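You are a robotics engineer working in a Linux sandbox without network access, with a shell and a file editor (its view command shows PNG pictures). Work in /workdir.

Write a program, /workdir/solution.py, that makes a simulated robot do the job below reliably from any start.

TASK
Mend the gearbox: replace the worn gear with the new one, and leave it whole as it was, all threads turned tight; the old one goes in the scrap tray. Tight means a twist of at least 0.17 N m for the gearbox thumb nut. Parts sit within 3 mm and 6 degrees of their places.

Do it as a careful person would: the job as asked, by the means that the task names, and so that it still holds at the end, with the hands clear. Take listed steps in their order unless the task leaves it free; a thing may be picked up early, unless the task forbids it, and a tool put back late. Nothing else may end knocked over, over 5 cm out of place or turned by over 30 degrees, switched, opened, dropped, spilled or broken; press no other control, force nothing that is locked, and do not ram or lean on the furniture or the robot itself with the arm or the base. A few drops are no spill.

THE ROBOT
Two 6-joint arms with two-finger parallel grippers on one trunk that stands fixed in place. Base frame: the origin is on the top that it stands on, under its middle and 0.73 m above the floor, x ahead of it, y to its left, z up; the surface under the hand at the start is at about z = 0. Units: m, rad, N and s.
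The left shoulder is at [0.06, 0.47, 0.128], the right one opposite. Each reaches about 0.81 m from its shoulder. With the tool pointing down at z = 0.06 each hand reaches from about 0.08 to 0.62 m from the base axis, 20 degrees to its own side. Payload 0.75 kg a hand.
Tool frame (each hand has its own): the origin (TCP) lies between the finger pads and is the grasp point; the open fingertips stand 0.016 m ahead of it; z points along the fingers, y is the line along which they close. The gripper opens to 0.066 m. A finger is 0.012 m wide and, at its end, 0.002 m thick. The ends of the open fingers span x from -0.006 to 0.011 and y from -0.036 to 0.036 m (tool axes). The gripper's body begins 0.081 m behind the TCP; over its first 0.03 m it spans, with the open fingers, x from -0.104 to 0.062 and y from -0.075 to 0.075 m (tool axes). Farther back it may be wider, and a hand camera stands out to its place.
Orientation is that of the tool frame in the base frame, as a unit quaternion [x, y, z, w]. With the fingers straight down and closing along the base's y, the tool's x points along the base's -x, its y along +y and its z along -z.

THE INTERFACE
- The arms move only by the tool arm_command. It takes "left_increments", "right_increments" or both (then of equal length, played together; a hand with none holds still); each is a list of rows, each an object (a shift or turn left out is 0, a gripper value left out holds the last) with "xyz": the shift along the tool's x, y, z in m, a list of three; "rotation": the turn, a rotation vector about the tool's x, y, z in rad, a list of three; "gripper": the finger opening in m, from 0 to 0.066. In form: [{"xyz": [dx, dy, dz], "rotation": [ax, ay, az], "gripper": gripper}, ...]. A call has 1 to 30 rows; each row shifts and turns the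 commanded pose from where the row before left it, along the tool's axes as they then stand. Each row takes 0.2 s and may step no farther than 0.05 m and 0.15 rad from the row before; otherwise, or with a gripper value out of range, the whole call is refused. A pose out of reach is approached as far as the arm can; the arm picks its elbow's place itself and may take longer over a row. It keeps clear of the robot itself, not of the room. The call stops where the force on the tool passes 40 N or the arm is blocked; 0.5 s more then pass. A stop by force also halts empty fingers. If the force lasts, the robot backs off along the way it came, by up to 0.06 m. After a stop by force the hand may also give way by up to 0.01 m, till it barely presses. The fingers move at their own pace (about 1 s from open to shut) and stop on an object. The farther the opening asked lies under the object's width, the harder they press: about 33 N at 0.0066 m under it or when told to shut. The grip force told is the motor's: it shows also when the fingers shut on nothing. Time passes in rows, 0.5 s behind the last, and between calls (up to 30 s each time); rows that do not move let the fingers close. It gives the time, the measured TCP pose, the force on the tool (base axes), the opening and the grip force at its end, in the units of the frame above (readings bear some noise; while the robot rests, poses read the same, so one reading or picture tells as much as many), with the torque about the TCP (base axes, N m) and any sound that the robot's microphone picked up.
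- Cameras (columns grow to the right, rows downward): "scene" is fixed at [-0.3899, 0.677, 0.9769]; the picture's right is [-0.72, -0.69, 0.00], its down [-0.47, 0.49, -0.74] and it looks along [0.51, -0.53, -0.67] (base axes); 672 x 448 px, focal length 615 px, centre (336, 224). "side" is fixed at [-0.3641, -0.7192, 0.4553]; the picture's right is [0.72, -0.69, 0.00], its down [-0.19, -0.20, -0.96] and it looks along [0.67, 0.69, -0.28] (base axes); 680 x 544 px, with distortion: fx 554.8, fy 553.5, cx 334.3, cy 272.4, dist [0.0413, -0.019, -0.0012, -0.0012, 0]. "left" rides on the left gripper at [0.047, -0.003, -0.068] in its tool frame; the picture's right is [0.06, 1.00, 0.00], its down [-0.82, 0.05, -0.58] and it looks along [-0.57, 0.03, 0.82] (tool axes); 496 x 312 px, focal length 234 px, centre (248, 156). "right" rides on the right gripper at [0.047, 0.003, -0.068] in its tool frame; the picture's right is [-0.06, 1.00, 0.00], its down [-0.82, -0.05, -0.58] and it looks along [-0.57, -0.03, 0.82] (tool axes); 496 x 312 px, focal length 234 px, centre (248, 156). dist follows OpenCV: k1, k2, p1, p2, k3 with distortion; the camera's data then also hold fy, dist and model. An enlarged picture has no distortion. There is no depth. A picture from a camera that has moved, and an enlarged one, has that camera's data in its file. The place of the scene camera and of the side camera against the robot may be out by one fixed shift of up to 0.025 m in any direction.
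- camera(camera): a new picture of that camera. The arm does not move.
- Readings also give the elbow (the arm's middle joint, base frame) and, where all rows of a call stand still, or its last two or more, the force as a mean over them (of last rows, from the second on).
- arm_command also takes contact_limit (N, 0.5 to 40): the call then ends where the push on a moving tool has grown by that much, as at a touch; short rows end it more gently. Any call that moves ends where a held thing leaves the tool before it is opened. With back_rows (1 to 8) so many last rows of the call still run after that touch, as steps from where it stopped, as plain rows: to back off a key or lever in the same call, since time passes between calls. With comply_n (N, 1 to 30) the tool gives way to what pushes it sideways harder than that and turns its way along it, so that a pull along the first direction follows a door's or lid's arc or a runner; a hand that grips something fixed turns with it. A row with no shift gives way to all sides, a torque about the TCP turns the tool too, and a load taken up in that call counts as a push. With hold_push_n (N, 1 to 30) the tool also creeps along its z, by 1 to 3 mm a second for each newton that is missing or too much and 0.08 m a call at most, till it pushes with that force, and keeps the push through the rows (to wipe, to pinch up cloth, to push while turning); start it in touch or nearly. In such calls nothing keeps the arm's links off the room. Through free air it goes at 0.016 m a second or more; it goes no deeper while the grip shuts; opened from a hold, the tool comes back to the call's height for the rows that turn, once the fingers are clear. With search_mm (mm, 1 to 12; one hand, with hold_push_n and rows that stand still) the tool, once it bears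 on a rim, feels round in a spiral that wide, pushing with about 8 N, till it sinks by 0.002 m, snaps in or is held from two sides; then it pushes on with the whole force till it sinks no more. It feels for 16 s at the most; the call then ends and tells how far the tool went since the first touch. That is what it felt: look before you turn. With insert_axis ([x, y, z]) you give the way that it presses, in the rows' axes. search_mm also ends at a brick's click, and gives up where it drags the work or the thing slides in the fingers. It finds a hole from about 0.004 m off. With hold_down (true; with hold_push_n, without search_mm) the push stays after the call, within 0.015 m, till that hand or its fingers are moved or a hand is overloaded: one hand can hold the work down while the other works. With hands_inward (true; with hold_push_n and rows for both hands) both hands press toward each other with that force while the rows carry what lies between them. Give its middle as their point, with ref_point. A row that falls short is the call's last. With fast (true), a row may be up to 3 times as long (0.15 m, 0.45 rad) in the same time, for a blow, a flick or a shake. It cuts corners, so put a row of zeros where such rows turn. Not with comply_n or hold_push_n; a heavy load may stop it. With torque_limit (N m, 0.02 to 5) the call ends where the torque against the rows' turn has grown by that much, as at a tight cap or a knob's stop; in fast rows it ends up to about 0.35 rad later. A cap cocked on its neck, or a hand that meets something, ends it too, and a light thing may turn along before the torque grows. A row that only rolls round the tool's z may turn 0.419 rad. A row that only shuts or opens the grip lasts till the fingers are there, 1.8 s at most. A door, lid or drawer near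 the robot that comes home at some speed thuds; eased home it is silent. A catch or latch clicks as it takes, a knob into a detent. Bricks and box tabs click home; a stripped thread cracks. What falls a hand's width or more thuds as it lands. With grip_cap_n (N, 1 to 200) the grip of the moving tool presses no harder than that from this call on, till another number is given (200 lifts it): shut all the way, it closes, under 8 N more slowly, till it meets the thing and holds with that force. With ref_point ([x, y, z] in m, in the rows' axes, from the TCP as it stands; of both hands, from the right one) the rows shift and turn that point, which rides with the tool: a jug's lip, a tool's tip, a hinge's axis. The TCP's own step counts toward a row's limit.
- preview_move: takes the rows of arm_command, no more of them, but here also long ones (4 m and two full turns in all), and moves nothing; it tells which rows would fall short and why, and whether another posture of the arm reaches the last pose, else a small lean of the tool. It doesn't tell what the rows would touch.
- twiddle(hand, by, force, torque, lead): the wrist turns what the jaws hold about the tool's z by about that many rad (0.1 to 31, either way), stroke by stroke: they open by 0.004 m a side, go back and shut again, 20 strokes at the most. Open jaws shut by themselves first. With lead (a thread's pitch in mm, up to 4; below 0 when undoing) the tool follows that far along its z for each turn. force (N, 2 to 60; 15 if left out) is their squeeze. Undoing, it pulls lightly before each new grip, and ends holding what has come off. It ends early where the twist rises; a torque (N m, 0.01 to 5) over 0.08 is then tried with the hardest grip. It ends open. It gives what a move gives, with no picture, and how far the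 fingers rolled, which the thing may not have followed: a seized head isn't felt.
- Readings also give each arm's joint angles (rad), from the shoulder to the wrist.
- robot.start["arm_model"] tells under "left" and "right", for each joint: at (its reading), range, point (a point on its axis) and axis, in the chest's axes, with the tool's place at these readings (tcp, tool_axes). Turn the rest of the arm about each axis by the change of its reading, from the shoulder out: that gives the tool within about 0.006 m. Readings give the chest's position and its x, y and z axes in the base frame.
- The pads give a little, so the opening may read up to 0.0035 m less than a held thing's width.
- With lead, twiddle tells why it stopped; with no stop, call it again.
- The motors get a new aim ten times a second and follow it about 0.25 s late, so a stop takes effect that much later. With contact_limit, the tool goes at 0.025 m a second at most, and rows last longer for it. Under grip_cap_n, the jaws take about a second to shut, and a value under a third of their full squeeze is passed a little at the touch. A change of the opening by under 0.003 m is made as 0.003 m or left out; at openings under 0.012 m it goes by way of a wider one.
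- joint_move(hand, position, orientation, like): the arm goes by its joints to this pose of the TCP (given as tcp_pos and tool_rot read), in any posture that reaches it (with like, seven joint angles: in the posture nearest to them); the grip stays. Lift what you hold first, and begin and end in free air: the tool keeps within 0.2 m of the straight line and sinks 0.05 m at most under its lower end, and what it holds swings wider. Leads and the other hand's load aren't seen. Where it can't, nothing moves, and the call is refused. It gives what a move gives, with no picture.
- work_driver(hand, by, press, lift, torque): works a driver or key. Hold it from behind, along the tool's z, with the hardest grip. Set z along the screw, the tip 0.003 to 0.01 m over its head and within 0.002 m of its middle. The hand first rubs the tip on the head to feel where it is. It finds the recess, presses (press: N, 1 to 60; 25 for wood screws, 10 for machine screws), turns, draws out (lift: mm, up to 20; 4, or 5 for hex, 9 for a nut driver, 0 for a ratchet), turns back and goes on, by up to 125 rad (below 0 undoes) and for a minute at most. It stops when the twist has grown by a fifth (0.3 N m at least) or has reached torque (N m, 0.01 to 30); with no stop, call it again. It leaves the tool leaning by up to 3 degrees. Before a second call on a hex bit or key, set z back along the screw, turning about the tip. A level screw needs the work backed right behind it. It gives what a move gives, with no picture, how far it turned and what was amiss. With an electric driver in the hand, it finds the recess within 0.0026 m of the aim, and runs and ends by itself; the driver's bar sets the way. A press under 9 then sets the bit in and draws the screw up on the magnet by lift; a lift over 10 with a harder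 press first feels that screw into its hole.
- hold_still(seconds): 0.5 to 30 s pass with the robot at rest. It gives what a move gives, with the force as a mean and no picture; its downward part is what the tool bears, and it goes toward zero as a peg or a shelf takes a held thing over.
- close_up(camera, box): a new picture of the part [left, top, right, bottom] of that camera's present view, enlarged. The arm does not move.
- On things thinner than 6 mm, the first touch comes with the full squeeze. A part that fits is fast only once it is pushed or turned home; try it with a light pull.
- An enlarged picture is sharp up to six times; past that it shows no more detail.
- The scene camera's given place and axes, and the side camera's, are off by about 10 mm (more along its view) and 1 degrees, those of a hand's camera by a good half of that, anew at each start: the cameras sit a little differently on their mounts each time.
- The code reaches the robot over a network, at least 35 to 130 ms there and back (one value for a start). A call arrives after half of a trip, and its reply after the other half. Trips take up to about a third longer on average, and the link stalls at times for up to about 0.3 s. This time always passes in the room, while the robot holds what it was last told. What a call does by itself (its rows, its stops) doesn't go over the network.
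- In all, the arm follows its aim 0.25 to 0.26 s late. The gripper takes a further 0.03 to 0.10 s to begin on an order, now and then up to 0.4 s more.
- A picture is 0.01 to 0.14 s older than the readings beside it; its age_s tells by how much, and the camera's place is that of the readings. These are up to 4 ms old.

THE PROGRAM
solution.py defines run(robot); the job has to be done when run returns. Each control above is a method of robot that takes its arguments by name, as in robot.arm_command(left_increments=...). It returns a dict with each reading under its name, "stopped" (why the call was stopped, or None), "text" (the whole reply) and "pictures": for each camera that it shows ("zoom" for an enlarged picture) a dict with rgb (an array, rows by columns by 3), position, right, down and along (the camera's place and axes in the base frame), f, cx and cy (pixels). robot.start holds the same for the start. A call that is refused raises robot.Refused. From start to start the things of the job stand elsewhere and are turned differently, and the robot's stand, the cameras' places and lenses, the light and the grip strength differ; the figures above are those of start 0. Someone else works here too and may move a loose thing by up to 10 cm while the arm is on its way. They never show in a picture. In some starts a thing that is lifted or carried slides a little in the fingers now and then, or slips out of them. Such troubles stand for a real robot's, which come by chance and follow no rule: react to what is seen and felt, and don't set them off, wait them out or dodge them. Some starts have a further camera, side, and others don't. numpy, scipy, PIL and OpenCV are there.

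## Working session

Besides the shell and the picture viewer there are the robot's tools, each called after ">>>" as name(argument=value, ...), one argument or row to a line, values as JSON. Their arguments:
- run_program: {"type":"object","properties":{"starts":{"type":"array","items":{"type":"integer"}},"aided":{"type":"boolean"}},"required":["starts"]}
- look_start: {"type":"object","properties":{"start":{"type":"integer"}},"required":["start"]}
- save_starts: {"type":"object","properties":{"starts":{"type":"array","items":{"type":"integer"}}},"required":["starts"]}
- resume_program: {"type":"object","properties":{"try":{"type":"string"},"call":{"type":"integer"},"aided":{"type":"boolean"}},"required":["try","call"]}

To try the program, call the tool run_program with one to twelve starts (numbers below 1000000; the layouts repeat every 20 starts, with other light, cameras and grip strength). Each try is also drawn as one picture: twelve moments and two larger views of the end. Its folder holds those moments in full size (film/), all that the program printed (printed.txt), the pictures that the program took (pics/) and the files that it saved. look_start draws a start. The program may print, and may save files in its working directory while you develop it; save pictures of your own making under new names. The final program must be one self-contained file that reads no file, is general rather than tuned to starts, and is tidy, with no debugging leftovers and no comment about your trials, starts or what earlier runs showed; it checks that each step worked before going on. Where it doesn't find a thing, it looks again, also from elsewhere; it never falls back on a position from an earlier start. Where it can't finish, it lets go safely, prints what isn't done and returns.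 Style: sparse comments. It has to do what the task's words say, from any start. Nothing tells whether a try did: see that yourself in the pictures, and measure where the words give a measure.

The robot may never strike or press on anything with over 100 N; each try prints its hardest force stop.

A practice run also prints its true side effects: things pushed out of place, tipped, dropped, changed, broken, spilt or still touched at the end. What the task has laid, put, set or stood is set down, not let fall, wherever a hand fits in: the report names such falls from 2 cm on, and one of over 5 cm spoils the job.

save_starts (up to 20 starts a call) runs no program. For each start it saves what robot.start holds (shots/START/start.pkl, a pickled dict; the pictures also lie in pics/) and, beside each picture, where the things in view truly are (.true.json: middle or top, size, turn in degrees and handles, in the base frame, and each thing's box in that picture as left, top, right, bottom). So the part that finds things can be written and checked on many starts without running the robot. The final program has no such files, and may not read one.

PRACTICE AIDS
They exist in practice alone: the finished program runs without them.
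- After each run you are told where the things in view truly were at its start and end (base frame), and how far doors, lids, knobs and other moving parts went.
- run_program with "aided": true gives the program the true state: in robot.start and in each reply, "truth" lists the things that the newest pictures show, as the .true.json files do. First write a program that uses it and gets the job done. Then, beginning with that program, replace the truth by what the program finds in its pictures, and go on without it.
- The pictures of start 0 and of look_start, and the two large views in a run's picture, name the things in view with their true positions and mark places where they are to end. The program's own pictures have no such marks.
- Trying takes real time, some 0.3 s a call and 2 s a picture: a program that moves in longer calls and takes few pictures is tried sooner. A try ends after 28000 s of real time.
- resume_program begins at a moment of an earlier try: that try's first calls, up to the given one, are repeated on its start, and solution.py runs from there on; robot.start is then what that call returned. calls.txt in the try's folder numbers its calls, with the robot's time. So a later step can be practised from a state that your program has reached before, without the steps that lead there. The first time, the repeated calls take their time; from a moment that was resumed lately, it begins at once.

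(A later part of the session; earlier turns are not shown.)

```bash
cd /workdir; cat dev/arm.py; cat dev/kit.py
```

```text
from vis import *
from devlog import note
from scipy.linalg import block_diag
#<
JOINTS = [0, 1, 3, 4, 5, 6]
PLAY = np.array([3, 16, 7, 5, 7, 5]) * 1e-3
STRETCH = 0.6
UP = np.array([0, 0, 1.0])


class Trouble(Exception):
    """A step went wrong and may be tried again."""


def downward(yaw):
    """Fingers down; the hand camera looks toward the heading yaw."""
    return turn([0, 0, yaw]) @ np.diag([-1.0, 1, -1])


def miss(A, B):
    """Shift and turn from pose A to pose B, in the outer axes."""
    return np.r_[B[:3, 3] - A[:3, 3], Rotation.from_matrix(B[:3, :3] @ A[:3, :3].T).as_rotvec()]


def shifted(T, x):
    return pose(T[:3, 3] + x[:3], turn(x[3:]) @ T[:3, :3] if len(x) > 3 else T[:3, :3])


def raised(T, by):
    return shifted(T, UP * by)


def hand_points(opening):
    """Points on the outside of the fingers, the camera and the gripper's body, in the tool frame."""
    fingers = [(x, side * (opening / 2 + 0.002 + 0.385 * h), 0.0145 - h) for h in np.arange(0, 0.09, 0.012)
               for x in (-0.003 - 0.31 * h, 0.002, 0.008 + 0.22 * h) for side in (-1, 1)]
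    camera = [(x, y, -0.05) for x in (0.03, 0.055, 0.08) for y in (-0.025, 0, 0.025)]
    body = [(x, y, -0.081) for x in (-0.104, -0.02, 0.062) for y in (-0.075, 0, 0.075)]
    return np.array(fingers + camera + body)


class Chain:
    def __init__(self, model, chest):
        self.tool = chest @ pose(model["tcp"], Rotation.from_matrix(np.array(model["tool_axes"]).T).as_matrix())
        axes = np.array(model["axis"])[JOINTS] @ chest[:3, :3].T
        self.sense = np.r_[np.ones(5), -np.sign(axes[5] @ self.tool[:3, 2])]
        self.axes = axes * (self.sense / np.linalg.norm(axes, axis=1))[:, None]
        self.zero = np.array(model["at"])[JOINTS] * self.sense
        self.range = np.array(model["range"])[JOINTS]
        self.points = apply(chest, np.array(model["point"])[JOINTS])

    def forward(self, q):
        T, points, axes = np.eye(4), [], []
        for point, axis, R in zip(self.points, self.axes, turn(self.axes * (q - self.zero)[:, None])):
            points.append(apply(T, point))
            axes.append(T[:3, :3] @ axis)
            T = T @ pose(point - R @ point, R)
        T = T @ self.tool
        return T, np.vstack([np.cross(axes, T[:3, 3] - np.array(points)).T, np.array(axes).T])

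    def solve(self, goal, q):
        for _ in range(40):
            T, J = self.forward(q)
            e = miss(T, goal)
            if np.abs(e).max() < 1e-6:
                break
            dq = np.linalg.solve(J.T @ J + 1e-5 * np.eye(6), J.T @ e)
            q = np.clip(q + dq / max(1, np.abs(dq).max() / 0.3), self.range[:, 0] + 0.03, self.range[:, 1] - 0.03)
        return q


class Friction:
    """Learns where each joint's aim rests, and how far it has to lead before the joint slides."""

    def __init__(self):
        self.rest, self.play = np.zeros(6), PLAY.copy()
        self.cov = np.array([np.diag([4e-3, 0.3 * p]) ** 2 for p in PLAY])

    def doubt(self, amount):
        self.cov[:, 0, 0] += np.square(amount)

    def learn(self, way, lag, travel):
        self.doubt(4e-4 + 0.01 * np.minimum(travel, 0.5))
        self.cov[:, 1, 1] += (PLAY * (0.02 + 0.3 * np.minimum(travel, 0.5))) ** 2
        for j in np.flatnonzero(way):
            h = np.array([1, way[j]])
            gain = self.cov[j] @ h / (h @ self.cov[j] @ h + (8e-4 + 0.03 * min(travel[j], 0.05)) ** 2)
            change = gain * (lag[j] - self.rest[j] - way[j] * self.play[j])
            self.rest[j] += change[0]
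            self.play[j] = np.clip(self.play[j] + change[1], 0.2 * PLAY[j], 3 * PLAY[j])
            self.cov[j] -= np.outer(gain, h @ self.cov[j])


class Arm:
    """One arm. Poses given to it and told by it are true ones, in the base frame."""

    def __init__(self, robot, side):
        self.robot, self.side = robot, side
        start = robot.start
        self.chain = Chain(start["arm_model"][side], pose(start["chest position"], np.array(start["chest axes"]).T))
        self.shoulder = self.chain.points[1]
        self.friction, self.bias = Friction(), np.zeros(12)
        self.take(start)
        self.aim = self.q.copy()
        self.lens = View(start["pictures"][side])
        self.told_mount = inv(self.lens.told) @ self.reading
        self.fingers, self.mount, self.sureness = self.told_mount, self.told_mount, 0
        self.last_look, self.rolled, self.parked = self.q, False, False

    def see_fingers(self):
        """Sees where the fingers truly are before the hand's camera."""
        shots = []
        for width in (0.03, 0.066):
            self.grip(width)
            shots.append((self.picture(), self.width))
        X, share = find_fingers(shots, self.told_mount)
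        note("FINGERS", self.side, round(share, 2), np.round(gap(self.told_mount, X)[:3] * 1e3, 1))
        if share > self.sureness:
            if not self.sureness or np.linalg.norm(gap(self.fingers, X)[:3]) > 2 * MM:
                self.fingers = self.mount = X
            self.sureness = share

    def cover(self):
        return finger_cover(self.fingers, self.width)

    def take(self, reply):
        s = self.side
        self.reply, self.clock = reply, reply["clock"]
        self.width, self.force = reply[s + "_width"], np.array(reply[s + "_contact_force"])
        self.reading = pose(reply[s + "_tcp_pos"], Rotation.from_quat(reply[s + "_tool_rot"]).as_matrix())
        self.q = self.chain.solve(self.reading, np.array(reply[s + "_joint angles"])[JOINTS] * self.chain.sense)

    def error(self, q):
        """How far the hand truly is from its reading."""
        return self.chain.forward(q)[1] @ self.bias[:6] + self.bias[6:]

    def here(self):
        return shifted(self.reading, self.error(self.q))

    def eye(self):
        return self.here() @ inv(self.mount)

    def heading(self):
        R = self.here()
        return np.arctan2(-R[1, 0], -R[0, 0])

    def slack(self, T):
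        """How much farther the arm could stretch with the hand at T."""
        wrist = apply(shifted(T, -self.error(self.q)), apply(inv(self.chain.tool), self.chain.points[4]))
        return STRETCH - np.linalg.norm(wrist - self.shoulder)

    def within_reach(self, T):
        inward = (self.shoulder - T[:3, 3]) * [1, 1, 0]
        return shifted(T, inward / np.linalg.norm(inward) * 1.3 * max(0.003 - self.slack(T), 0))

    def joints_for(self, goal, q=None):
        q = self.q if q is None else q
        for _ in range(2):
            q = self.chain.solve(shifted(goal, -self.error(q)), q)
        return q

    def rows(self, aims):
        """Turns joint aims into rows of tool steps."""
        rows, last = [], self.chain.forward(self.aim)[0]
        for q in aims:
            T = self.chain.forward(q)[0]
            x = gap(last, T)
            n = int(max(np.linalg.norm(x[:3]) / 0.049, np.linalg.norm(x[3:]) / 0.149)) + 1
            for k in range(n):
                xyz = turn(-x[3:] * k / n) @ x[:3] / n
                rows.append({"xyz": np.round(xyz, 6).tolist(), "rotation": np.round(x[3:] / n, 6).tolist()})
            last = T
        self.aim = np.array(aims[-1])
        return rows

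    def roll_rows(self, by, most=0.41):
        """Rows that turn the wrist by so much, anticlockwise seen from behind the hand."""
        n = int(abs(by) / most) + 1
        self.aim[5] += by
        return [{"rotation": [0, 0, -by / n]} for _ in range(n)]

    def roll_to(self, angle, width=None, pace=0.41, **options):
        """Sets the fingers, then turns the wrist. Tells whether it got there without a stop on torque."""
        grip = [] if width is None else [{"gripper": float(width)}]
        return self.play(grip + self.roll_rows(angle - self.aim[5], pace), **options)

    def play(self, rows, **options):
        self.parked = False
        for i in range(0, len(rows), 30):
            try:
                self.take(self.robot.arm_command(**{self.side + "_increments": rows[i:i + 30]}, **options))
            except self.robot.Refused as refusal:
                self.aim = self.q + self.friction.rest
                raise Trouble(str(refusal))
            why = self.reply["stopped"]
            if why:
                note("    STOP", self.clock, why)
                self.aim = self.q.copy()
                self.friction.rest[:] = 0
                self.friction.doubt(2 * PLAY)
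                if options and "torque" in why:
                    return False
                raise Trouble(why.split(";")[0])
        return True

    def follow(self, path, width=None, free=True):
        """Leads the joints along a path, taking up each one's friction play, and then eases off."""
        friction = self.friction
        aims, last, way, run = [], self.q, np.zeros(6), np.zeros(6)
        for q in path:
            going = np.abs(q - last) > 5e-4
            run = np.where(going & (np.sign(q - last) != way), 0, run) + going * np.abs(q - last)
            way = np.where(going, np.sign(q - last), way)
            last = np.where(going, q, last)
            aims.append(last + friction.rest + way * friction.play)
        rows = self.rows(aims + [aims[-1], last + friction.rest])
        if width is not None:
            rows[0]["gripper"] = float(width)
        self.play(rows)
        note("    went", self.clock, len(rows), np.round((last - path[0]) * 1e3, 1), "short", np.round((last - self.q) * 1e3, 1), "rest", np.round(friction.rest * 1e3, 1), "play", np.round(friction.play * 1e3, 1))
        if free:
            friction.learn(way, aims[-1] - self.q, run)

    def line(self, goal, pace=0.03, start=None, q=None):
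        """Joint path of a straight move that starts and ends softly."""
        A = self.here() if start is None else start
        q = self.q if q is None else q
        x = miss(A, goal)
        a, b = miss(self.chain.forward(q)[0], A), self.error(self.joints_for(goal, q))
        n = int(np.ceil(1.25 * max(np.linalg.norm(x[:3]) / pace, np.linalg.norm(x[3:]) / 0.14, 1e-6)))
        path = []
        for t in np.arange(1, n + 1) / n:
            t = 0.3 * t + 0.7 * t * t * (3 - 2 * t)
            T = shifted(shifted(A, t * x), -(a + t * (b - a)))
            last, q = q, self.chain.solve(T, q)
            if np.abs(miss(self.chain.forward(q)[0], T)).max() > 0.01 or np.abs(q - last).max() > 0.5:
                raise Trouble("the arm can't go that way")
            path.append(q)
        return path

    def move(self, *goals, pace=0.03, **options):
        path, start = [], None
        for goal in goals:
            if self.slack(goal) < -0.005:
                raise Trouble("a place is out of reach")
            path += self.line(goal, pace, start, path[-1] if path else None)
            start = goal
        self.follow(path, **options)

    def settle(self, goal, point=(0, 0, 0), side=0.4 * MM, height=1.2 * MM, lean=0.5 * DEG):
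        """Creeps until a point of the tool is at its place, moving as few joints as possible."""
        goal, lever = goal @ pose(point), goal[:3, :3] @ point
        scale = 1 / np.array([side, side, height, lean, lean, lean])
        for attempt in range(14):
            e = miss(self.here() @ pose(point), goal) * scale
            note("    settle", self.side, np.round(e / scale / ([MM] * 3 + [DEG] * 3), 1))
            if max(np.hypot(e[0], e[1]), abs(e[2]), np.hypot(e[3], e[4]), abs(e[5])) < 1 + 0.02 * attempt ** 2:
                return
            J = self.chain.forward(self.q)[1]
            J = np.vstack([J[:3] + np.cross(J[3:].T, lever).T, J[3:]]) * scale[:, None]
            options = []
            for code in range(1, 64):
                used = (code >> np.arange(6)) & 1 > 0
                dq = np.zeros(6)
                dq[used] = np.linalg.lstsq(J[:, used], e, rcond=None)[0]
                options.append((((J @ dq - e) ** 2).sum() + ((J * 8e-4)[:, used] ** 2).sum(), code, dq))
            dq = min(options)[2]
            self.follow([self.q + dq / max(1, np.abs(dq).max() / 0.1)])
        raise Trouble("the hand does not get to its place")

    def grip(self, width):
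        self.play([{"gripper": float(width)}])

    def picture(self):
        return View(self.robot.camera(camera=self.side)["pictures"][self.side])

    def close_up(self, point, zoom):
        """An enlarged picture round a point of the camera's frame."""
        half = self.lens.size / 2 / min(zoom, 6)
        middle = np.clip(self.lens.project(point), half, self.lens.size - half)
        box = [int(round(b)) for b in np.r_[middle - half, middle + half]]
        return View(self.robot.close_up(camera=self.side, box=box)["pictures"]["zoom"])


class Survey:
    """A Kalman filter for the gearbox's place, each arm's reading error and its camera's mount."""

    def __init__(self, arms):
        self.case, self.arms = None, arms
        one = [np.eye(6) * 0.012 ** 2, spread(6, 6, 5, 2.5, 2.5, 2.5), spread(2.5, 1.2, 0.05, 0.4, 0.4, 0.02)]
        self.cov = block_diag(np.zeros((3, 3)), *one, *one)

    def restart(self, case):
        self.case = case
        self.cov[:3], self.cov[:, :3] = 0, 0
        self.stir(12 * MM, 2.5 * DEG)

    def stir(self, shift, twist):
        self.cov[:3, :3] += np.diag([shift, shift, twist]) ** 2

    def slot(self, arm):
        return 3 + 18 * self.arms.index(arm)

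    def doubt(self, arm, cov):
        i = self.slot(arm) + 6
        self.cov[i:i + 6, i:i + 6] += cov

    def effect(self, arm):
        """How the state's errors show in the hand's pose as seen against the gearbox."""
        T, J = arm.here(), arm.chain.forward(arm.q)[1]
        d, i = T[:3, 3] - self.case[:3, 3], self.slot(arm)
        H = np.zeros((6, len(self.cov)))
        H[[0, 1, 5, 0, 1], [0, 1, 2, 2, 2]] = -1, -1, -1, d[1], -d[0]
        H[:, i:i + 18] = np.c_[J, np.eye(6), -np.kron(np.eye(2), T[:3, :3])]
        return H

    def expect(self, arm):
        """The gearbox's pose in the camera's frame, and its covariance."""
        travel = np.abs(arm.q - arm.last_look) @ [0.3, 0.3, 0.2, 0.1, 0.1, 0.01]
        arm.last_look = arm.q
        self.doubt(arm, spread(1, 1, 1, .35, .35, .35) * (0.02 + travel / 0.1))
        T, H = arm.here(), self.effect(arm)
        H = np.kron(np.eye(2), T[:3, :3].T) @ H
        return arm.mount @ inv(T) @ self.case, moved(H @ self.cov @ H.T, inv(T) @ self.case)

    def learn(self, arm, X, cov):
        T, H = self.case @ inv(X) @ arm.mount, self.effect(arm)
        A = np.kron(np.eye(2), T[:3, :3])
        noise = A @ moved(cov, inv(self.case) @ T) @ A.T + spread(.1, .1, .1, .05, .05, .05)
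        gain = self.cov @ H.T @ np.linalg.inv(H @ self.cov @ H.T + noise)
        x = gain @ miss(arm.here(), T)
        self.cov -= gain @ H @ self.cov
        self.cov = (self.cov + self.cov.T) / 2
        self.case = shifted(self.case, np.array([x[0], x[1], 0, 0, 0, x[2]]))
        for each in self.arms:
            i = self.slot(each)
            each.bias = each.bias + x[i:i + 12]
            each.mount = each.mount @ step(x[i + 12:i + 18])
from vis import *
#<
BOARD = 0.009
STUD, SHAFT = 0.088, 0.036
CASE_TOP, POST_TOP, SHAFT_TOP, BRIDGE_TOP, STUD_TOP = 0.0432, 0.073, 0.078, 0.081, 0.088
THREAD, PITCH = 6.05 * MM, 1 * MM


def patch(x0, x1, y0, y1, z, nx=2, ny=4):
    return np.array([(x, y, z) for x in np.linspace(x0, x1, nx) for y in np.linspace(y0, y1, ny)])


def dots(r, z, n=8):
    return level(circle(r, n), z)


CASE = [Prism(oblong(-.0395, .0395, -.1035, .1035), BOARD, CASE_TOP, 3 * MM, foot=False)]
CASE += [Ring(.0026, .0448, (a * .031, b * .095), 8) for a in (-1, 1) for b in (-1, 1)]
CASE += [Prism(circle(.0069, 32, (0, y)), CASE_TOP, POST_TOP) for y in (-STUD, STUD)]
CASE += [Prism(circle(.003, 16, (0, y)), CASE_TOP, .077, 1.5 * MM, foot=False) for y in (-SHAFT, 0, SHAFT)]
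CASE += [Ring(.002, SHAFT_TOP, (0, y), 10) for y in (-SHAFT, 0, SHAFT)]
MOTOR = Placed(pose((0, .066, .027), turn([0, np.pi / 2, 0])), [Prism(circle(.012, 24), .04, .09, foot=False)])
OUTPUT_GEAR = Prism(circle(.027, 16, (0, -SHAFT)), CASE_TOP, .052, None)
CASE_COLOURS = [("blue", patch(-.033, .033, -.095, .095, CASE_TOP, 2, 8), 0.6),
                ("blue", np.vstack([patch(-.039, .039, -.09, .09, .025, 2, 4), patch(-.03, .03, -.103, .103, .025, 3, 2)]), 0.6),
                ("blue", patch(-.004, .004, -.07, .07, BRIDGE_TOP, 2, 4), -0.15),
                ("blue", np.vstack([patch(-.056, .056, -.09, .09, .03, 2, 5), patch(-.03, .03, -.125, .125, .03, 3, 2)]), -0.5),
                ("brown", patch(-.09, .09, -.14, .14, BOARD, 2, 5), 0.2)]
LEAFLET = Placed(pose((.2, 0, 0), turn([0, 35 * DEG, 0])), [Prism(oblong(0, .05, -.26, .26), 0, .35)])
BULK = [CASE[0], OUTPUT_GEAR, Prism(circle(.008, 8, (0, -SHAFT)), CASE_TOP, .062), MOTOR, LEAFLET]
BULK += [Prism(circle(.003, 4, (0, y)), 0, SHAFT_TOP) for y in (-SHAFT, 0, SHAFT)]
BULK += [Prism(circle(r, 8, (0, y)), 0, top) for y in (-STUD, STUD) for r, top in ((.007, POST_TOP), (.003, STUD_TOP))]
BOARD_SPAN = np.array([[-.114, -.2245], [.184, .2245]])
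POLE = [Prism(circle(.055, 12), 0, .1), Prism(circle(.03, 12), 0, 1)]


class Part:
    """A loose thing. Its frame lies in the middle of its underside."""

    def __init__(self, name, solids, colours, seat=None, rise=0.0, grip=0.0, width=0.0, teeth=0, exact=None, rough=None):
        self.name, self.solids, self.colours = name, solids, colours
        self.grip, self.width, self.teeth, self.rise = grip, width, teeth, rise
        self.exact, self.rough = exact or solids, rough or solids
        self.rim = solids[0].xy
        self.radius = np.linalg.norm(self.rim, axis=1).max()
        self.round = np.linalg.norm(self.rim, axis=1).min() > 0.95 * self.radius and len(self.rim) > 16
        self.top = max(s.z1 for s in solids if isinstance(s, Prism))
        self.seat = None if seat is None else pose(seat)
        self.mounted, self.height = seat is not None, 0.0
        self.pose, self.lost, self.fallen = None, False, False


def wheel(count, z, rest):
    """The tooth count and the exact and the rough look of a gear wheel of module 1 mm."""
    return [count] + [[Teeth(count, z, (count / 2 - 1.3) * MM, (count / 2 + 1.05) * MM, every=k)] + rest for k in (1, 2)]


def nut(y):
    solids = [Prism(circle(.012, 32), .0064, .0164, 1.5 * MM), Prism(circle(.0068, 32), 0, .0064, 1.5 * MM)]
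    colours = [("black", np.vstack([dots(.003, .017, 3), dots(.008, .017)]), 1), ("black", dots(.024, .005, 12), -1)]
    exact = [Prism(circle(.01093, 48), .0158, .017, 1.5 * MM, foot=False), Prism(circle(.0119, 24), .0066, .0158, None)]
    exact += [Teeth(24, z, .01196, .01238, (.27, .11)) for z in (.0066, .0164)]
    return Part("thumb nut", solids, colours, (0, y, BRIDGE_TOP), STUD_TOP - BRIDGE_TOP, .0185, .024, 24, exact)


def bridge():
    solids = [Prism(rounded(.01405, .1, .008), 0, .008, 3 * MM)]
    solids += [Ring(.0033, .008, (0, y), 12) for y in (-STUD, -SHAFT, 0, SHAFT, STUD)]
    colours = [("grey", patch(-.008, .008, -.092, .092, .008, 2, 8), 1), ("grey", patch(-.026, .026, -.09, .09, 0, 2, 6), -0.6),
               ("grey", patch(-.005, .005, -.112, .112, 0, 2, 2), -0.2)]
    return Part("bridge", solids, colours, (0, 0, POST_TOP), STUD_TOP - POST_TOP, .0153, .028)


def middle_gear():
    rest = [Prism(circle(.008, 24), .019, .029), Ring(.0032, .029, n=16)]
    solids = [Prism(circle(.026, 32), .010, .019, 5 * MM), Prism(circle(.01, 16), 0, .010, None)] + rest
    colours = [("red", np.vstack([dots(.013, .019), dots(.022, .019, 12)]), 1), ("red", dots(.038, .012, 12), -1)]
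    return Part("middle gear", solids, colours, (0, 0, CASE_TOP), SHAFT_TOP - CASE_TOP, .035, .016, *wheel(52, .019, rest))


def first_gear(name, colour):
    bore = Ring(.0032, .019, n=16)
    solids = [Prism(circle(.022, 32), 0, .009, 4 * MM), Prism(circle(.010, 20), .009, .019, 3 * MM), bore]
    colours = [(colour, np.vstack([dots(.0065, .019), dots(.017, .009)]), 0.6), ("dark", dots(.001, .019, 3), 0.4),
               ("dark", dots(.0065, .019), -0.4)]
    rest = [Prism(circle(.011, 20), .009, .019, None), bore]
    return Part(name, solids, colours, (0, SHAFT, CASE_TOP), SHAFT_TOP - CASE_TOP, .0255, .019, *wheel(44, .009, rest))


def scrap_tray():
    solids = [Prism(rounded(.0543, .0418, .0094), .002, .0222, 3 * MM)]
    colours = [("yellow", patch(-.047, .047, -.035, .035, .018, 5, 4), 1), ("yellow", patch(-.066, .066, -.04, .04, .015, 2, 3), -0.5),
               ("yellow", patch(-.05, .05, -.054, .054, .015, 4, 2), -0.5)]
    return Part("scrap tray", solids, colours)


def spot_gearbox(view, eye, shape, cover=None):
    """The gearbox's pose from one picture, and how well it fits. Its front faces the robot."""
    places = scatter(np.array([0.3, 0, 0]), 0.42, 0.012, np.arange(-84, 90, 12) * DEG)
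    fits = [locate(view, shape + [MOTOR], inv(eye) @ T, spread(9, 9, 9, 2, 2, 6), cover)
            for T, score in sweep(view, eye, places, CASE_COLOURS, cover=cover, keep=2) if score > 0.35]
    if not fits:
        return None, 0
    best = max(fits, key=lambda f: f.hits)
    T = eye @ best.X
    middle, origin = apply(T, [0, 0, 0.05]), eye[:3, 3]
    middle = origin + (middle - origin) * (origin[2] - 0.05) / (origin[2] - middle[2])
    return pose((middle[0], middle[1], 0)) @ spin(np.arctan2(T[1, 0], T[0, 0])), best.share
```

```bash
cd /workdir; cat dev/vis.py; cat dev/devlog.py dev/summ.py
```

```text
import numpy as np
import cv2
from scipy.spatial.transform import Rotation
#<
MM = 1e-3
DEG = np.pi / 180


def pose(p=(0, 0, 0), R=None):
    T = np.eye(4)
    T[:3, 3] = p
    if R is not None:
        T[:3, :3] = R
    return T


def turn(v):
    return Rotation.from_rotvec(v).as_matrix()


def spin(angle):
    return pose(R=turn([0, 0, angle]))


def align(a, b):
    """The least turn that takes direction a to direction b."""
    axis = np.cross(a, b)
    return turn(axis / max(np.linalg.norm(axis), 1e-9) * np.arctan2(np.linalg.norm(axis), np.dot(a, b)))


def tilt(T):
    return np.arccos(np.clip(T[2, 2], -1, 1))


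def apart(a, b):
    """Level distance."""
    return np.linalg.norm(np.asarray(a)[..., :2] - np.asarray(b)[..., :2], axis=-1)


def inv(T):
    return pose(-T[:3, :3].T @ T[:3, 3], T[:3, :3].T)


def apply(T, P):
    return np.asarray(P) @ T[:3, :3].T + T[:3, 3]


def step(x):
    return pose(x[:3], turn(x[3:]))


def gap(A, B):
    """The step that leads from pose A to pose B, in A's axes."""
    D = inv(A) @ B
    return np.r_[D[:3, 3], Rotation.from_matrix(D[:3, :3]).as_rotvec()]


def spread(*sigma):
    """Covariance from mm (three) and degrees (three)."""
    return np.diag((np.array(sigma, float) * ([MM] * 3 + [DEG] * 3)) ** 2)


def moved(cov, T):
    """A step's covariance, told in the frame that stands at T in the old one."""
    R, p = T[:3, :3].T, T[:3, 3]
    A = np.block([[R, R @ np.cross(p, np.eye(3))], [np.zeros((3, 3)), R]])
    return A @ cov @ A.T


def strokes(a, b, pitch):
    """Points and directions along the segments a-b."""
    a, b = np.atleast_2d(a), np.atleast_2d(b)
    length = np.linalg.norm(b - a, axis=1)
    n = np.maximum(1, np.round(length / pitch)).astype(int)
    i = np.repeat(np.arange(len(a)), n)
    t = (np.arange(len(i)) - np.repeat(np.cumsum(n) - n, n) + 0.5) / n[i]
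    return np.c_[a[i] + t[:, None] * (b - a)[i], (b - a)[i] / length[i, None]]


def level(xy, z):
    return np.c_[xy, np.full(len(xy), z)]


def circle(r, n, at=(0, 0)):
    a = np.arange(n) * 2 * np.pi / n
    return np.c_[np.cos(a), np.sin(a)] * r + at


class Prism:
    """An upright convex solid. With pitch None it only hides things."""

    def __init__(self, outline, z0, z1, pitch=2 * MM, foot=True):
        self.xy, self.z0, self.z1 = np.array(outline, float), z0, z1
        self.pitch, self.foot = pitch, foot
        side = np.roll(self.xy, -1, 0) - self.xy
        self.normal = np.c_[side[:, 1], -side[:, 0]] / np.linalg.norm(side, axis=1)[:, None]
        self.offset = (self.normal * self.xy).sum(1)

    def edges(self, eye):
        if self.pitch is None:
            return np.zeros((0, 6))
        a, b = self.xy, np.roll(self.xy, -1, 0)
        front = self.normal @ eye[:2] > self.offset
        sharp = (self.normal * np.roll(self.normal, 1, 0)).sum(1) < 0.5
        up = (front != np.roll(front, 1)) | (front & sharp)
        out = [strokes(level(a, self.z1), level(b, self.z1), self.pitch),
               strokes(level(a[up], self.z0), level(a[up], self.z1), self.pitch)]
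        if self.foot:
            out.append(strokes(level(a[front], self.z0), level(b[front], self.z0), self.pitch))
        return np.vstack(out)

    def hides(self, P, eye, margin):
        d = eye - P
        N = np.vstack([level(self.normal, 0), [0, 0, 1], [0, 0, -1]])
        room = np.r_[self.offset, self.z1, -self.z0] + margin - P @ N.T
        rate = d @ N.T
        t = room / np.where(np.abs(rate) < 1e-9, 1e-9, rate)
        enter = np.where(rate < 0, t, 0).max(1)
        return np.maximum(enter, 0.004) < np.where(rate > -1e-9, t, 1).min(1)

    def distance(self, P):
        beside = (P[..., :2] @ self.normal.T - self.offset).max(-1)
        return np.hypot(np.maximum(beside, 0), np.maximum(np.maximum(P[..., 2] - self.z1, self.z0 - P[..., 2]), 0))


class Ring:
    """A level circle drawn on a surface."""

    def __init__(self, r, z, at=(0, 0), n=20):
        xy = circle(r / np.cos(np.pi / n), n, at)
        self.samples = strokes(level(xy, z), level(np.roll(xy, -1, 0), z), 1.0)

    def edges(self, eye):
        return self.samples

    def hides(self, P, eye, margin):
        return np.zeros(len(P), bool)


class Teeth(Ring):
    """A level toothed outline. A tooth's half widths at root and tip are given as parts of the pitch."""

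    def __init__(self, count, z, root, tip, widths=(0.36, 0.13), every=1):
        a = (np.arange(count)[:, None] + [-widths[0], -widths[1], widths[1], widths[0]]).ravel() * 2 * np.pi / count
        P = level(np.c_[np.cos(a), np.sin(a)] * np.tile([root, tip, tip, root], count)[:, None], z)
        self.samples = strokes(P, np.roll(P, -1, 0), 1.0)[::every]


class Placed:
    """Solids that stand at a pose of their own. If not drawn, they only hide things."""

    def __init__(self, T, solids, drawn=True):
        self.T, self.back, self.solids, self.drawn = T, inv(T), solids, drawn

    def edges(self, eye):
        if not self.drawn:
            return np.zeros((0, 6))
        E = outline(self.solids, apply(self.back, eye))
        return np.c_[apply(self.T, E[:, :3]), E[:, 3:] @ self.T[:3, :3].T]

    def hides(self, P, eye, margin):
        P, eye = apply(self.back, P), apply(self.back, eye)
        return np.any([s.hides(P, eye, margin if self.drawn else 1.5 * MM) for s in self.solids], 0)

    def distance(self, P):
        P = apply(self.back, P)
        return np.min([s.distance(P) for s in self.solids if hasattr(s, "distance")], 0)


def outline(solids, eye):
    """The edge samples of a thing that can be seen from eye."""
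    parts = [s.edges(eye) for s in solids]
    E = np.vstack(parts)
    owner = np.repeat(np.arange(len(solids)), [len(p) for p in parts])
    seen = np.ones(len(E), bool)
    for i, s in enumerate(solids):
        seen &= ~(s.hides(E[:, :3], eye, -0.1 * MM) & (owner != i))
    return E[seen]


class View:
    """One picture, with its camera's data and its edges."""

    def __init__(self, picture):
        self.rgb = picture["rgb"]
        self.f = picture["f"]
        self.centre = np.array([picture["cx"], picture["cy"]]) - 0.5
        self.told = pose(picture["position"], Rotation.from_matrix(
            np.array([picture["right"], picture["down"], picture["along"]]).T).as_matrix())
        self.size = np.array(self.rgb.shape[1::-1])
        self.img = cv2.GaussianBlur(self.rgb.astype(np.float32), (0, 0), 0.7)
        gx = cv2.Sobel(self.img, cv2.CV_32F, 1, 0) / 8
        gy = cv2.Sobel(self.img, cv2.CV_32F, 0, 1) / 8
        xx, yy, xy = (gx * gx).sum(2), (gy * gy).sum(2), (gx * gy).sum(2)
        self.grain = max(float(np.sqrt(np.percentile(xx + yy, 40))), 0.5)
        self.floor = 2 * self.grain + 0.04 * cv2.blur(self.img.mean(2), (7, 7))
        self.field = np.dstack([xx - yy, 2 * xy]) / (xx + yy + 4 * self.floor ** 2)[..., None]
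        self.blurred, self.tints = {}, {}

    def project(self, P):
        return P[..., :2] / np.maximum(P[..., 2:], 1e-3) * self.f + self.centre

    def inside(self, uv, border=2):
        return ((uv > border) & (uv < self.size - 1 - border)).all(-1)

    def sample(self, image, uv):
        flat = uv.reshape(-1, uv.shape[-2], 2).astype(np.float32)
        out = cv2.remap(image, flat, None, cv2.INTER_LINEAR, borderMode=cv2.BORDER_REPLICATE)
        return out.reshape(uv.shape[:-1] + image.shape[2:])

    def draw(self, X, E):
        """Pixel, unit normal and the normal shift per pose step of each edge sample."""
        P, T = apply(X, E[:, :3]), E[:, 3:6] @ X[:3, :3].T
        z = np.maximum(P[:, 2:], 1e-3)
        t = T[:, :2] - P[:, :2] / z * T[:, 2:]
        n = np.c_[-t[:, 1], t[:, 0]] / np.maximum(np.linalg.norm(t, axis=1), 1e-9)[:, None]
        g = np.c_[n, -(n * P[:, :2] / z).sum(1)] * self.f / z @ X[:3, :3]
        return self.project(P), n, np.c_[g, np.cross(E[:, :3], g)]

    def agreement(self, uv, n, blur):
        if blur not in self.blurred:
            self.blurred[blur] = cv2.GaussianBlur(self.field, (0, 0), blur) * np.float32(np.hypot(1, blur / 1.5))
        F = self.sample(self.blurred[blur], uv)
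        nx, ny = n[..., 0], n[..., 1]
        return (F[..., 0] * (nx * nx - ny * ny) + F[..., 1] * 2 * nx * ny) * self.inside(uv, 0)

    def tint(self, name):
        """How well each pixel has the named colour, from 0 to 1."""
        if name not in self.tints:
            r, g, b = np.log(self.img + 8).transpose(2, 0, 1)
            shade = np.log(cv2.blur(self.img[..., 1], (101, 101)) + 8) - g
            grey = np.minimum(0.45 - (r - b), 0.45 - (b - r)) / 0.2
            value = {"blue": (b - r - 0.2) / 0.3, "red": (r - g - 0.5) / 0.3, "yellow": (g - b - 0.7) / 0.3,
                     "brown": 1 - grey, "grey": grey, "white": np.minimum(grey, (0.4 - shade) / 0.3),
                     "dark": (shade - 0.15) / 0.4, "black": np.minimum(grey + 0.5, (shade - 0.15) / 0.4)}[name]
            self.tints[name] = np.clip(value, 0, 1)
        return self.tints[name]

    def candidates(self, uv, n, reach):
        """Offsets along the normals at which edges lie, and how sure each one is."""
        s = np.arange(-reach - 2, reach + 3)
        line = uv[:, None] + s[None, :, None] * n[:, None]
        t = np.c_[n[:, 1], -n[:, 0]][:, None]
        profile = sum(self.sample(self.img, line + k * t) for k in (-1, 0, 1)) / 3
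        g = np.linalg.norm(profile[:, 2:] - profile[:, :-2], axis=2) / 2
        a, b, c = g[:, :-2], g[:, 1:-1], g[:, 2:]
        peak = (b >= a) & (b > c) & self.inside(line[:, 2:-2])
        where = s[2:-2] + np.clip(0.5 * (a - c) / np.minimum(a - 2 * b + c, -1e-6), -0.5, 0.5)
        sure = b ** 2 / (b ** 2 + self.sample(self.floor, line[:, 2:-2]) ** 2 * 2)
        aligned = np.clip(self.agreement(line[:, 2:-2].swapaxes(0, 1), n, 0.7).T * 2, 0, 1)
        return where, peak * sure * aligned


def visible(view, X, shape, cover):
    """A shape's edge samples in the picture. cover(P) tells which points of the camera's frame other things hide."""
    E = outline(shape, inv(X)[:3, 3])
    P = apply(X, E[:, :3])
    keep = (P[:, 2] > 0.02) & view.inside(view.project(P))
    if cover is not None:
        keep[keep] = ~cover(P[keep])
    return E[keep]


def search(view, X, shape, cov, cover=None, keep=4):
    """Likely poses near X, found by drawing ever narrower random guesses."""
    rng = np.random.default_rng(0)
    E = visible(view, X, shape, cover)
    if len(E) < 10:
        return [X]
    E = E[::max(1, len(E) // 250)]
    _, n, J = view.draw(X, E)
    root = np.linalg.cholesky(cov)
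    width = np.sqrt(((J @ root) ** 2).sum(1).mean())
    pool = rng.normal(size=(4000, 6)) * 1.2
    for k in range(5):
        blur = float(np.clip(np.round(width / 3 / 1.7 ** k), 1, 8))
        x = pool @ root.T
        P = np.einsum("kij,nj->kni", turn(x[:, 3:]), E[:, :3]) + x[:, None, :3]
        score = view.agreement(view.project(apply(X, P)), n, blur).mean(1) - 0.004 * (pool ** 2).sum(1)
        best = pool[np.argsort(-score)[:40]]
        pool = np.vstack([best, np.repeat(best, 30, 0) + rng.normal(size=(1200, 6)) * 0.3 / 1.5 ** k])
    found = []
    for b in best:
        if all(np.abs(J @ root @ (b - o)).mean() > 1 for o in found):
            found.append(b)
    return [X @ step(root @ b) for b in found[:keep]]


class Fit:
    def __init__(self, X, cov, hits, count):
        self.X, self.cov, self.hits, self.count, self.share = X, cov, hits, count, hits / max(count, 1)


def refine(view, shape, cover, X, prior, cov):
    """Fits a thing's pose in the camera frame to the picture's edges."""
    weight = np.linalg.inv(cov)
    for width in (3, 2, 1.2, 0.8):
        E = visible(view, X, shape, cover)
        if not len(E):
            return Fit(prior, cov, 0, 0)
        uv, n, J = view.draw(X, E)
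        D, W = view.candidates(uv, n, int(2.5 * width) + 1)
        x, off = np.zeros(6), gap(X, prior)
        trust = 0.5 / width ** 2
        for _ in range(6):
            p = W * np.exp(-0.5 * ((D - (J @ x)[:, None]) / width) ** 2)
            p /= p.sum(1, keepdims=True) + 0.2
            H = trust * (J * p.sum(1)[:, None]).T @ J + weight
            x = np.linalg.solve(H, trust * J.T @ (p * D).sum(1) + weight @ off)
        X = X @ step(x)
    hits = (W * np.exp(-0.5 * ((D - (J @ x)[:, None]) / 0.7) ** 2)).max(1).sum()
    return Fit(X, np.linalg.inv(H), hits, len(J))


def locate(view, shape, prior, cov, cover=None, rough=None, twists=(0,)):
    weight = np.linalg.inv(cov)
    guesses = [prior] + search(view, prior, rough or shape, cov, cover)
    fits = [refine(view, shape, cover, X @ spin(a), prior, cov) for X in guesses for a in twists]
    return max(fits, key=lambda f: f.hits - gap(prior, f.X) @ weight @ gap(prior, f.X))


def colouring(view, X, patches):
    """How well the (colour, points, weight) patches of a thing match the picture, for each of many poses."""
    score = 0
    for name, points, weight in patches:
        uv = view.project(points @ X[:, :3, :3].swapaxes(1, 2) + X[:, None, :3, 3])
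        score = score + weight * (view.sample(view.tint(name), uv) * view.inside(uv, 0)).mean(1)
    return score


def rate(view, X, patches, shape, blur):
    """How well a thing's colours and upper edges match the picture, for each of many poses."""
    score = colouring(view, X, patches)
    if shape:
        E = outline(shape, np.array([0, 0, 1.0]))
        E = E[::max(1, len(E) // 60)]
        a, b = (view.project(P @ X[:, :3, :3].swapaxes(1, 2) + X[:, None, :3, 3])
                for P in (E[:, :3], E[:, :3] + MM * E[:, 3:]))
        n = (b - a)[..., ::-1] * [-1, 1] / (np.linalg.norm(b - a, axis=2)[..., None] + 1e-9)
        score = score + 1.5 * view.agreement(a, n, blur).mean(1)
    return score


def sweep(view, eye, places, patches, shape=None, blur=1, cover=None, keep=4):
    """Those of many places that match best, with their scores."""
    X = inv(eye) @ places
    shown = (X[:, 2, 3] > 0.03) & view.inside(view.project(X[:, :3, 3]))
    if cover is not None:
        shown[shown] = ~cover(X[shown, :3, 3])
    places, X = places[shown], X[shown]
    score = np.zeros(len(X))
    for i in range(0, len(X), 8000):
        score[i:i + 8000] = rate(view, X[i:i + 8000], patches, shape, blur)
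    found = []
    while len(found) < keep and len(score):
        i = np.argmax(score)
        found.append((places[i], score[i]))
        others = apart(places[:, :3, 3], places[i, :3, 3]) > 0.02
        places, score = places[others], score[others]
    return found


def polish(view, eye, T, cov, patches, shape, blur):
    """The best match near T, leaning any way."""
    rng = np.random.default_rng(0)
    X = (inv(eye) @ T)[None]
    for k in range(6):
        x = rng.multivariate_normal(np.zeros(6), cov / 2 ** k, 3000)
        D = np.tile(np.eye(4), (len(x), 1, 1))
        D[:, :3, :3], D[:, :3, 3] = turn(x[:, 3:]), x[:, :3]
        X = np.vstack([X, X[rng.integers(len(X), size=len(x))] @ D])
        X = X[np.argsort(-rate(view, X, patches, shape, blur))[:40]]
    return eye @ X[0]


def scatter(centre, radius, pitch, yaws=(0,)):
    """Upright poses on a level grid round a point."""
    g = np.arange(-radius, radius + pitch / 2, pitch)
    x, y = (a.ravel() for a in np.meshgrid(g, g))
    xy = np.c_[x, y][np.hypot(x, y) <= radius]
    T = np.repeat([spin(a) for a in yaws], len(xy), 0)
    T[:, :3, 3] = np.tile(level(xy, 0) + centre, (len(yaws), 1))
    return T


FINGER = np.array([[18.87, 17.78, -28], [9.58, 1.46, 14.49], [9.58, -0.08, 14.49],
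                   [-0.37, -0.08, 14.49], [-12.19, 2.68, -24]]) * MM


def finger_lines(width):
    return [(FINGER + [0, width / 2, 0]) * [1, side, 1] for side in (-1, 1)]


class Fingers(Ring):
    def __init__(self, width):
        self.samples = np.vstack([strokes(F[:-1], F[1:], 1.2 * MM) for F in finger_lines(width)])


def find_fingers(shots, told):
    """The tool's pose before its camera, and how well it fits, from a (view, opening) pair each for narrow and wide."""
    cov = moved(spread(6, 6, 11, .5, .5, .5), told)
    shots = [(view, [Fingers(width)]) for view, width in shots]
    guesses = [X for view, shape in shots for X in search(view, told, shape, cov, keep=6)]
    best = told, 0
    for X in guesses:
        narrow, wide = (refine(view, shape, None, X, told, cov) for view, shape in shots)
        share = (narrow.share + wide.share) / 2 - max(np.linalg.norm(gap(narrow.X, wide.X)[:3]) - 3 * MM, 0) / 0.02
        if share > best[1]:
            best = wide.X, share
    return best


def finger_cover(tool_in_camera, width):
    """Tells which points of the camera frame lie behind a finger or just beside it."""
    scale, half = 200, 260
    mask = np.zeros((2 * half, 2 * half), np.uint8)
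    for side, F in zip((-1, 1), finger_lines(width)):
        P = apply(tool_in_camera, F)
        uv = P[:, :2] / P[:, 2:]
        far = uv[4] + 3 * (uv[4] - uv[3])
        shoulder = uv[0] + 0.3 * (uv[0] - uv[1])
        polygon = np.vstack([uv, far, far + [3 * side, 0], shoulder + [3 * side, 0], shoulder])
        cv2.fillPoly(mask, [np.round(polygon * scale + half).astype(np.int32)], 1)
    mask[half + int(0.62 * scale):] = 1
    mask = cv2.dilate(mask, np.ones((5, 5), np.uint8))

    def cover(P):
        ij = np.clip(np.round(P[:, :2] / P[:, 2:] * scale + half), 0, 2 * half - 1).astype(int)
        return mask[ij[:, 1], ij[:, 0]] > 0
    return cover


def rounded(hx, hy, r, n=4):
    a = np.linspace(0, np.pi / 2, n)
    return np.vstack([np.c_[np.cos(a + k * np.pi / 2), np.sin(a + k * np.pi / 2)] * r + np.array(s) * [hx - r, hy - r]
                      for k, s in enumerate([(1, 1), (-1, 1), (-1, -1), (1, -1)])])


def oblong(x0, x1, y0, y1):
    return [(x0, y0), (x1, y0), (x1, y1), (x0, y1)]
"""Dev only: log, overlays, checkpoints."""
import numpy as np, os, pickle, time, cv2
np.set_printoptions(precision=4,suppress=True,linewidth=200)
FILE='log.txt'; COUNT=[0]; U=np.array([1e-3]*3+[np.pi/180]*3); T0=time.time()
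def note(*a):
    open(FILE,'a').write(' '.join(str(x) for x in a)+'\n')
def truth_of(job,name):
    return [(o['centre'],o.get('tilt')) for o in getattr(job.robot,'truth',[]) if o['name'].endswith(name) and 'centre' in o]
def show(job,kind,view,fit,prior,part=None,colour=None):
    from vis import visible,gap,apply,inv
    from arm import miss
    arm=job.arm; COUNT[0]+=1
    shape=job.gearbox() if part is None else part.exact
    im=cv2.resize(view.rgb[:,:,::-1],None,fx=1.5,fy=1.5,interpolation=cv2.INTER_CUBIC); im=(255*(im/255.)**.7).astype(np.uint8)
    for X,c in((prior,(255,0,255)),(fit.X,(0,255,0))):
        E=visible(view,X,shape,arm.cover())
        for u in (view.project(apply(X,E[:,:3]))+.5)*1.5-.5: cv2.circle(im,tuple(np.round(u*8).astype(int)),7 if X is fit.X else 4,c,-1,cv2.LINE_AA,3)
    name='%03d_%s'%(job.robot.n,kind if part is None else part.name.split()[0])
    cv2.putText(im,name+' %.2f'%fit.share,(4,im.shape[0]-8),0,.6,(0,255,255),2)
    os.makedirs('seen',exist_ok=True); cv2.imwrite('seen/%s.jpg'%name,im)
    pickle.dump(dict(n=job.robot.n,kind=kind,part=part and part.name,prior=prior,X=fit.X,eye=arm.eye(),mount=arm.mount,fingers=arm.fingers,width=arm.width,held=job.held is part,case=job.survey.case,side=arm.side),open('seen/all.pkl','ab'))
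    if part is None:
        s=miss(arm.here(),job.survey.case@inv(fit.X)@arm.mount)
        note(' look',name[:3],arm.side[0],arm.clock,'%.2f'%fit.share,int(fit.hits),'surprise',np.round(s/U,1),'at',np.round((inv(job.survey.case)@arm.here())[:3,3]*1e3,1),'G',np.round(miss(np.eye(4),job.survey.case)[[0,1,5]]/U[[0,1,5]],1),'m',np.round(gap(arm.fingers,arm.mount)/U,1)[[0,1,3,4]])
    else:
        T=arm.eye()@fit.X
        note(' see ',name,arm.side[0],arm.clock,'%.2f'%fit.share,int(fit.hits),'col %.2f'%colour,'moved',np.round(miss(arm.here()@arm.mount.T@np.eye(4) if 0 else inv(arm.mount)@prior,inv(arm.mount)@fit.X)/U,1),'at',np.round(T[:3,3]*1e3,1),'tilt %.1f'%np.degrees(np.arccos(np.clip(T[2,2],-1,1))),truth_of(job,part.name))
class Rec:
    def __init__(s,robot,base=0):
        s._r=robot; s.start=robot.start; s.Refused=robot.Refused; s.n=base; s._f=open('rec.pkl','wb'); pickle.dump(('start',{},robot.start,None),s._f); s.tag=None; s.truth=robot.start.get('truth') or []
    def __getattr__(s,n):
        if n.startswith('__'): raise AttributeError(n)
        f=getattr(s._r,n)
        def g(**k):
            r=f(**k); s.n+=1; pickle.dump((n,k,r,s.n),s._f); s._f.flush()
            if r.get('truth'): s.truth=r['truth']
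            return r
        return g
def checkpoint(job,index,name=''):
    r=job.robot; job.robot=None
    for a in job.arms: a.robot=None
    pickle.dump((job,r.n),open('cp_%s.pkl'%index,'wb'))
    job.robot=r
    for a in job.arms: a.robot=r
    note('=== STEP',index,name,'call',r.n,'clock',max(a.clock for a in job.arms),'real %.0f'%(time.time()-T0))
def restore(robot,path):
    job,n=pickle.load(open(path,'rb'))
    job.robot=Rec(robot,n)
    for a in job.arms: a.robot=job.robot
    return job
"""summary of a batch: python3 dev/summ.py 018"""
import sys,glob,re
for d in sorted(glob.glob('/workdir/runs/%s_*'%sys.argv[1])):
    try: L=open(d+'/log.txt').read().split('\n')
    except FileNotFoundError: continue
    steps=[l for l in L if l.startswith('=== STEP')]
    print('##',d.split('/')[-1],' '.join(l.split('clock')[1].split()[0].split('.')[0] for l in steps))
    step=0
    for l in L:
        if l.startswith('=== STEP'): step=l.split()[2]
        if re.match(r'TROUBLE|UNMEAS|HOLD|SEAT|ENTER|PULL|LAY|NUT|SCRAP|TIGHTEN|    STOP',l):
            w=re.sub(r' +',' ',l); n=[float(x) for x in re.findall(r'-?\d+\.?\d*(?:e-?\d+)?',l)]
            odd=True
            if l.startswith('HOLD'): odd=max(map(abs,n[:3]))>1.5 or n[3]>3
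            if l.startswith('SEAT'): odd=max(map(abs,n[:3]))>1.5 or n[3]>1.5
            if l.startswith('ENTER'): odd=n[0]>(31 if 'gear' in l else 11 if 'bridge' in l else 6.5)
            if l.startswith('PULL'): odd='None' in l or (n[1]>6)!=(n[2]>7.55)
            if l.startswith('LAY'): odd=abs(n[4])>2.5
            if l.startswith('NUT'): odd='None' in l or (len(n)>1 and abs(n[0]-n[1])>1.2)
            if l.startswith('SCRAP'): odd=max(map(abs,n[:2]))>6
            if 'STOP' in l: odd='torque' not in l
            if odd: print('  ',step,w[:150])
```

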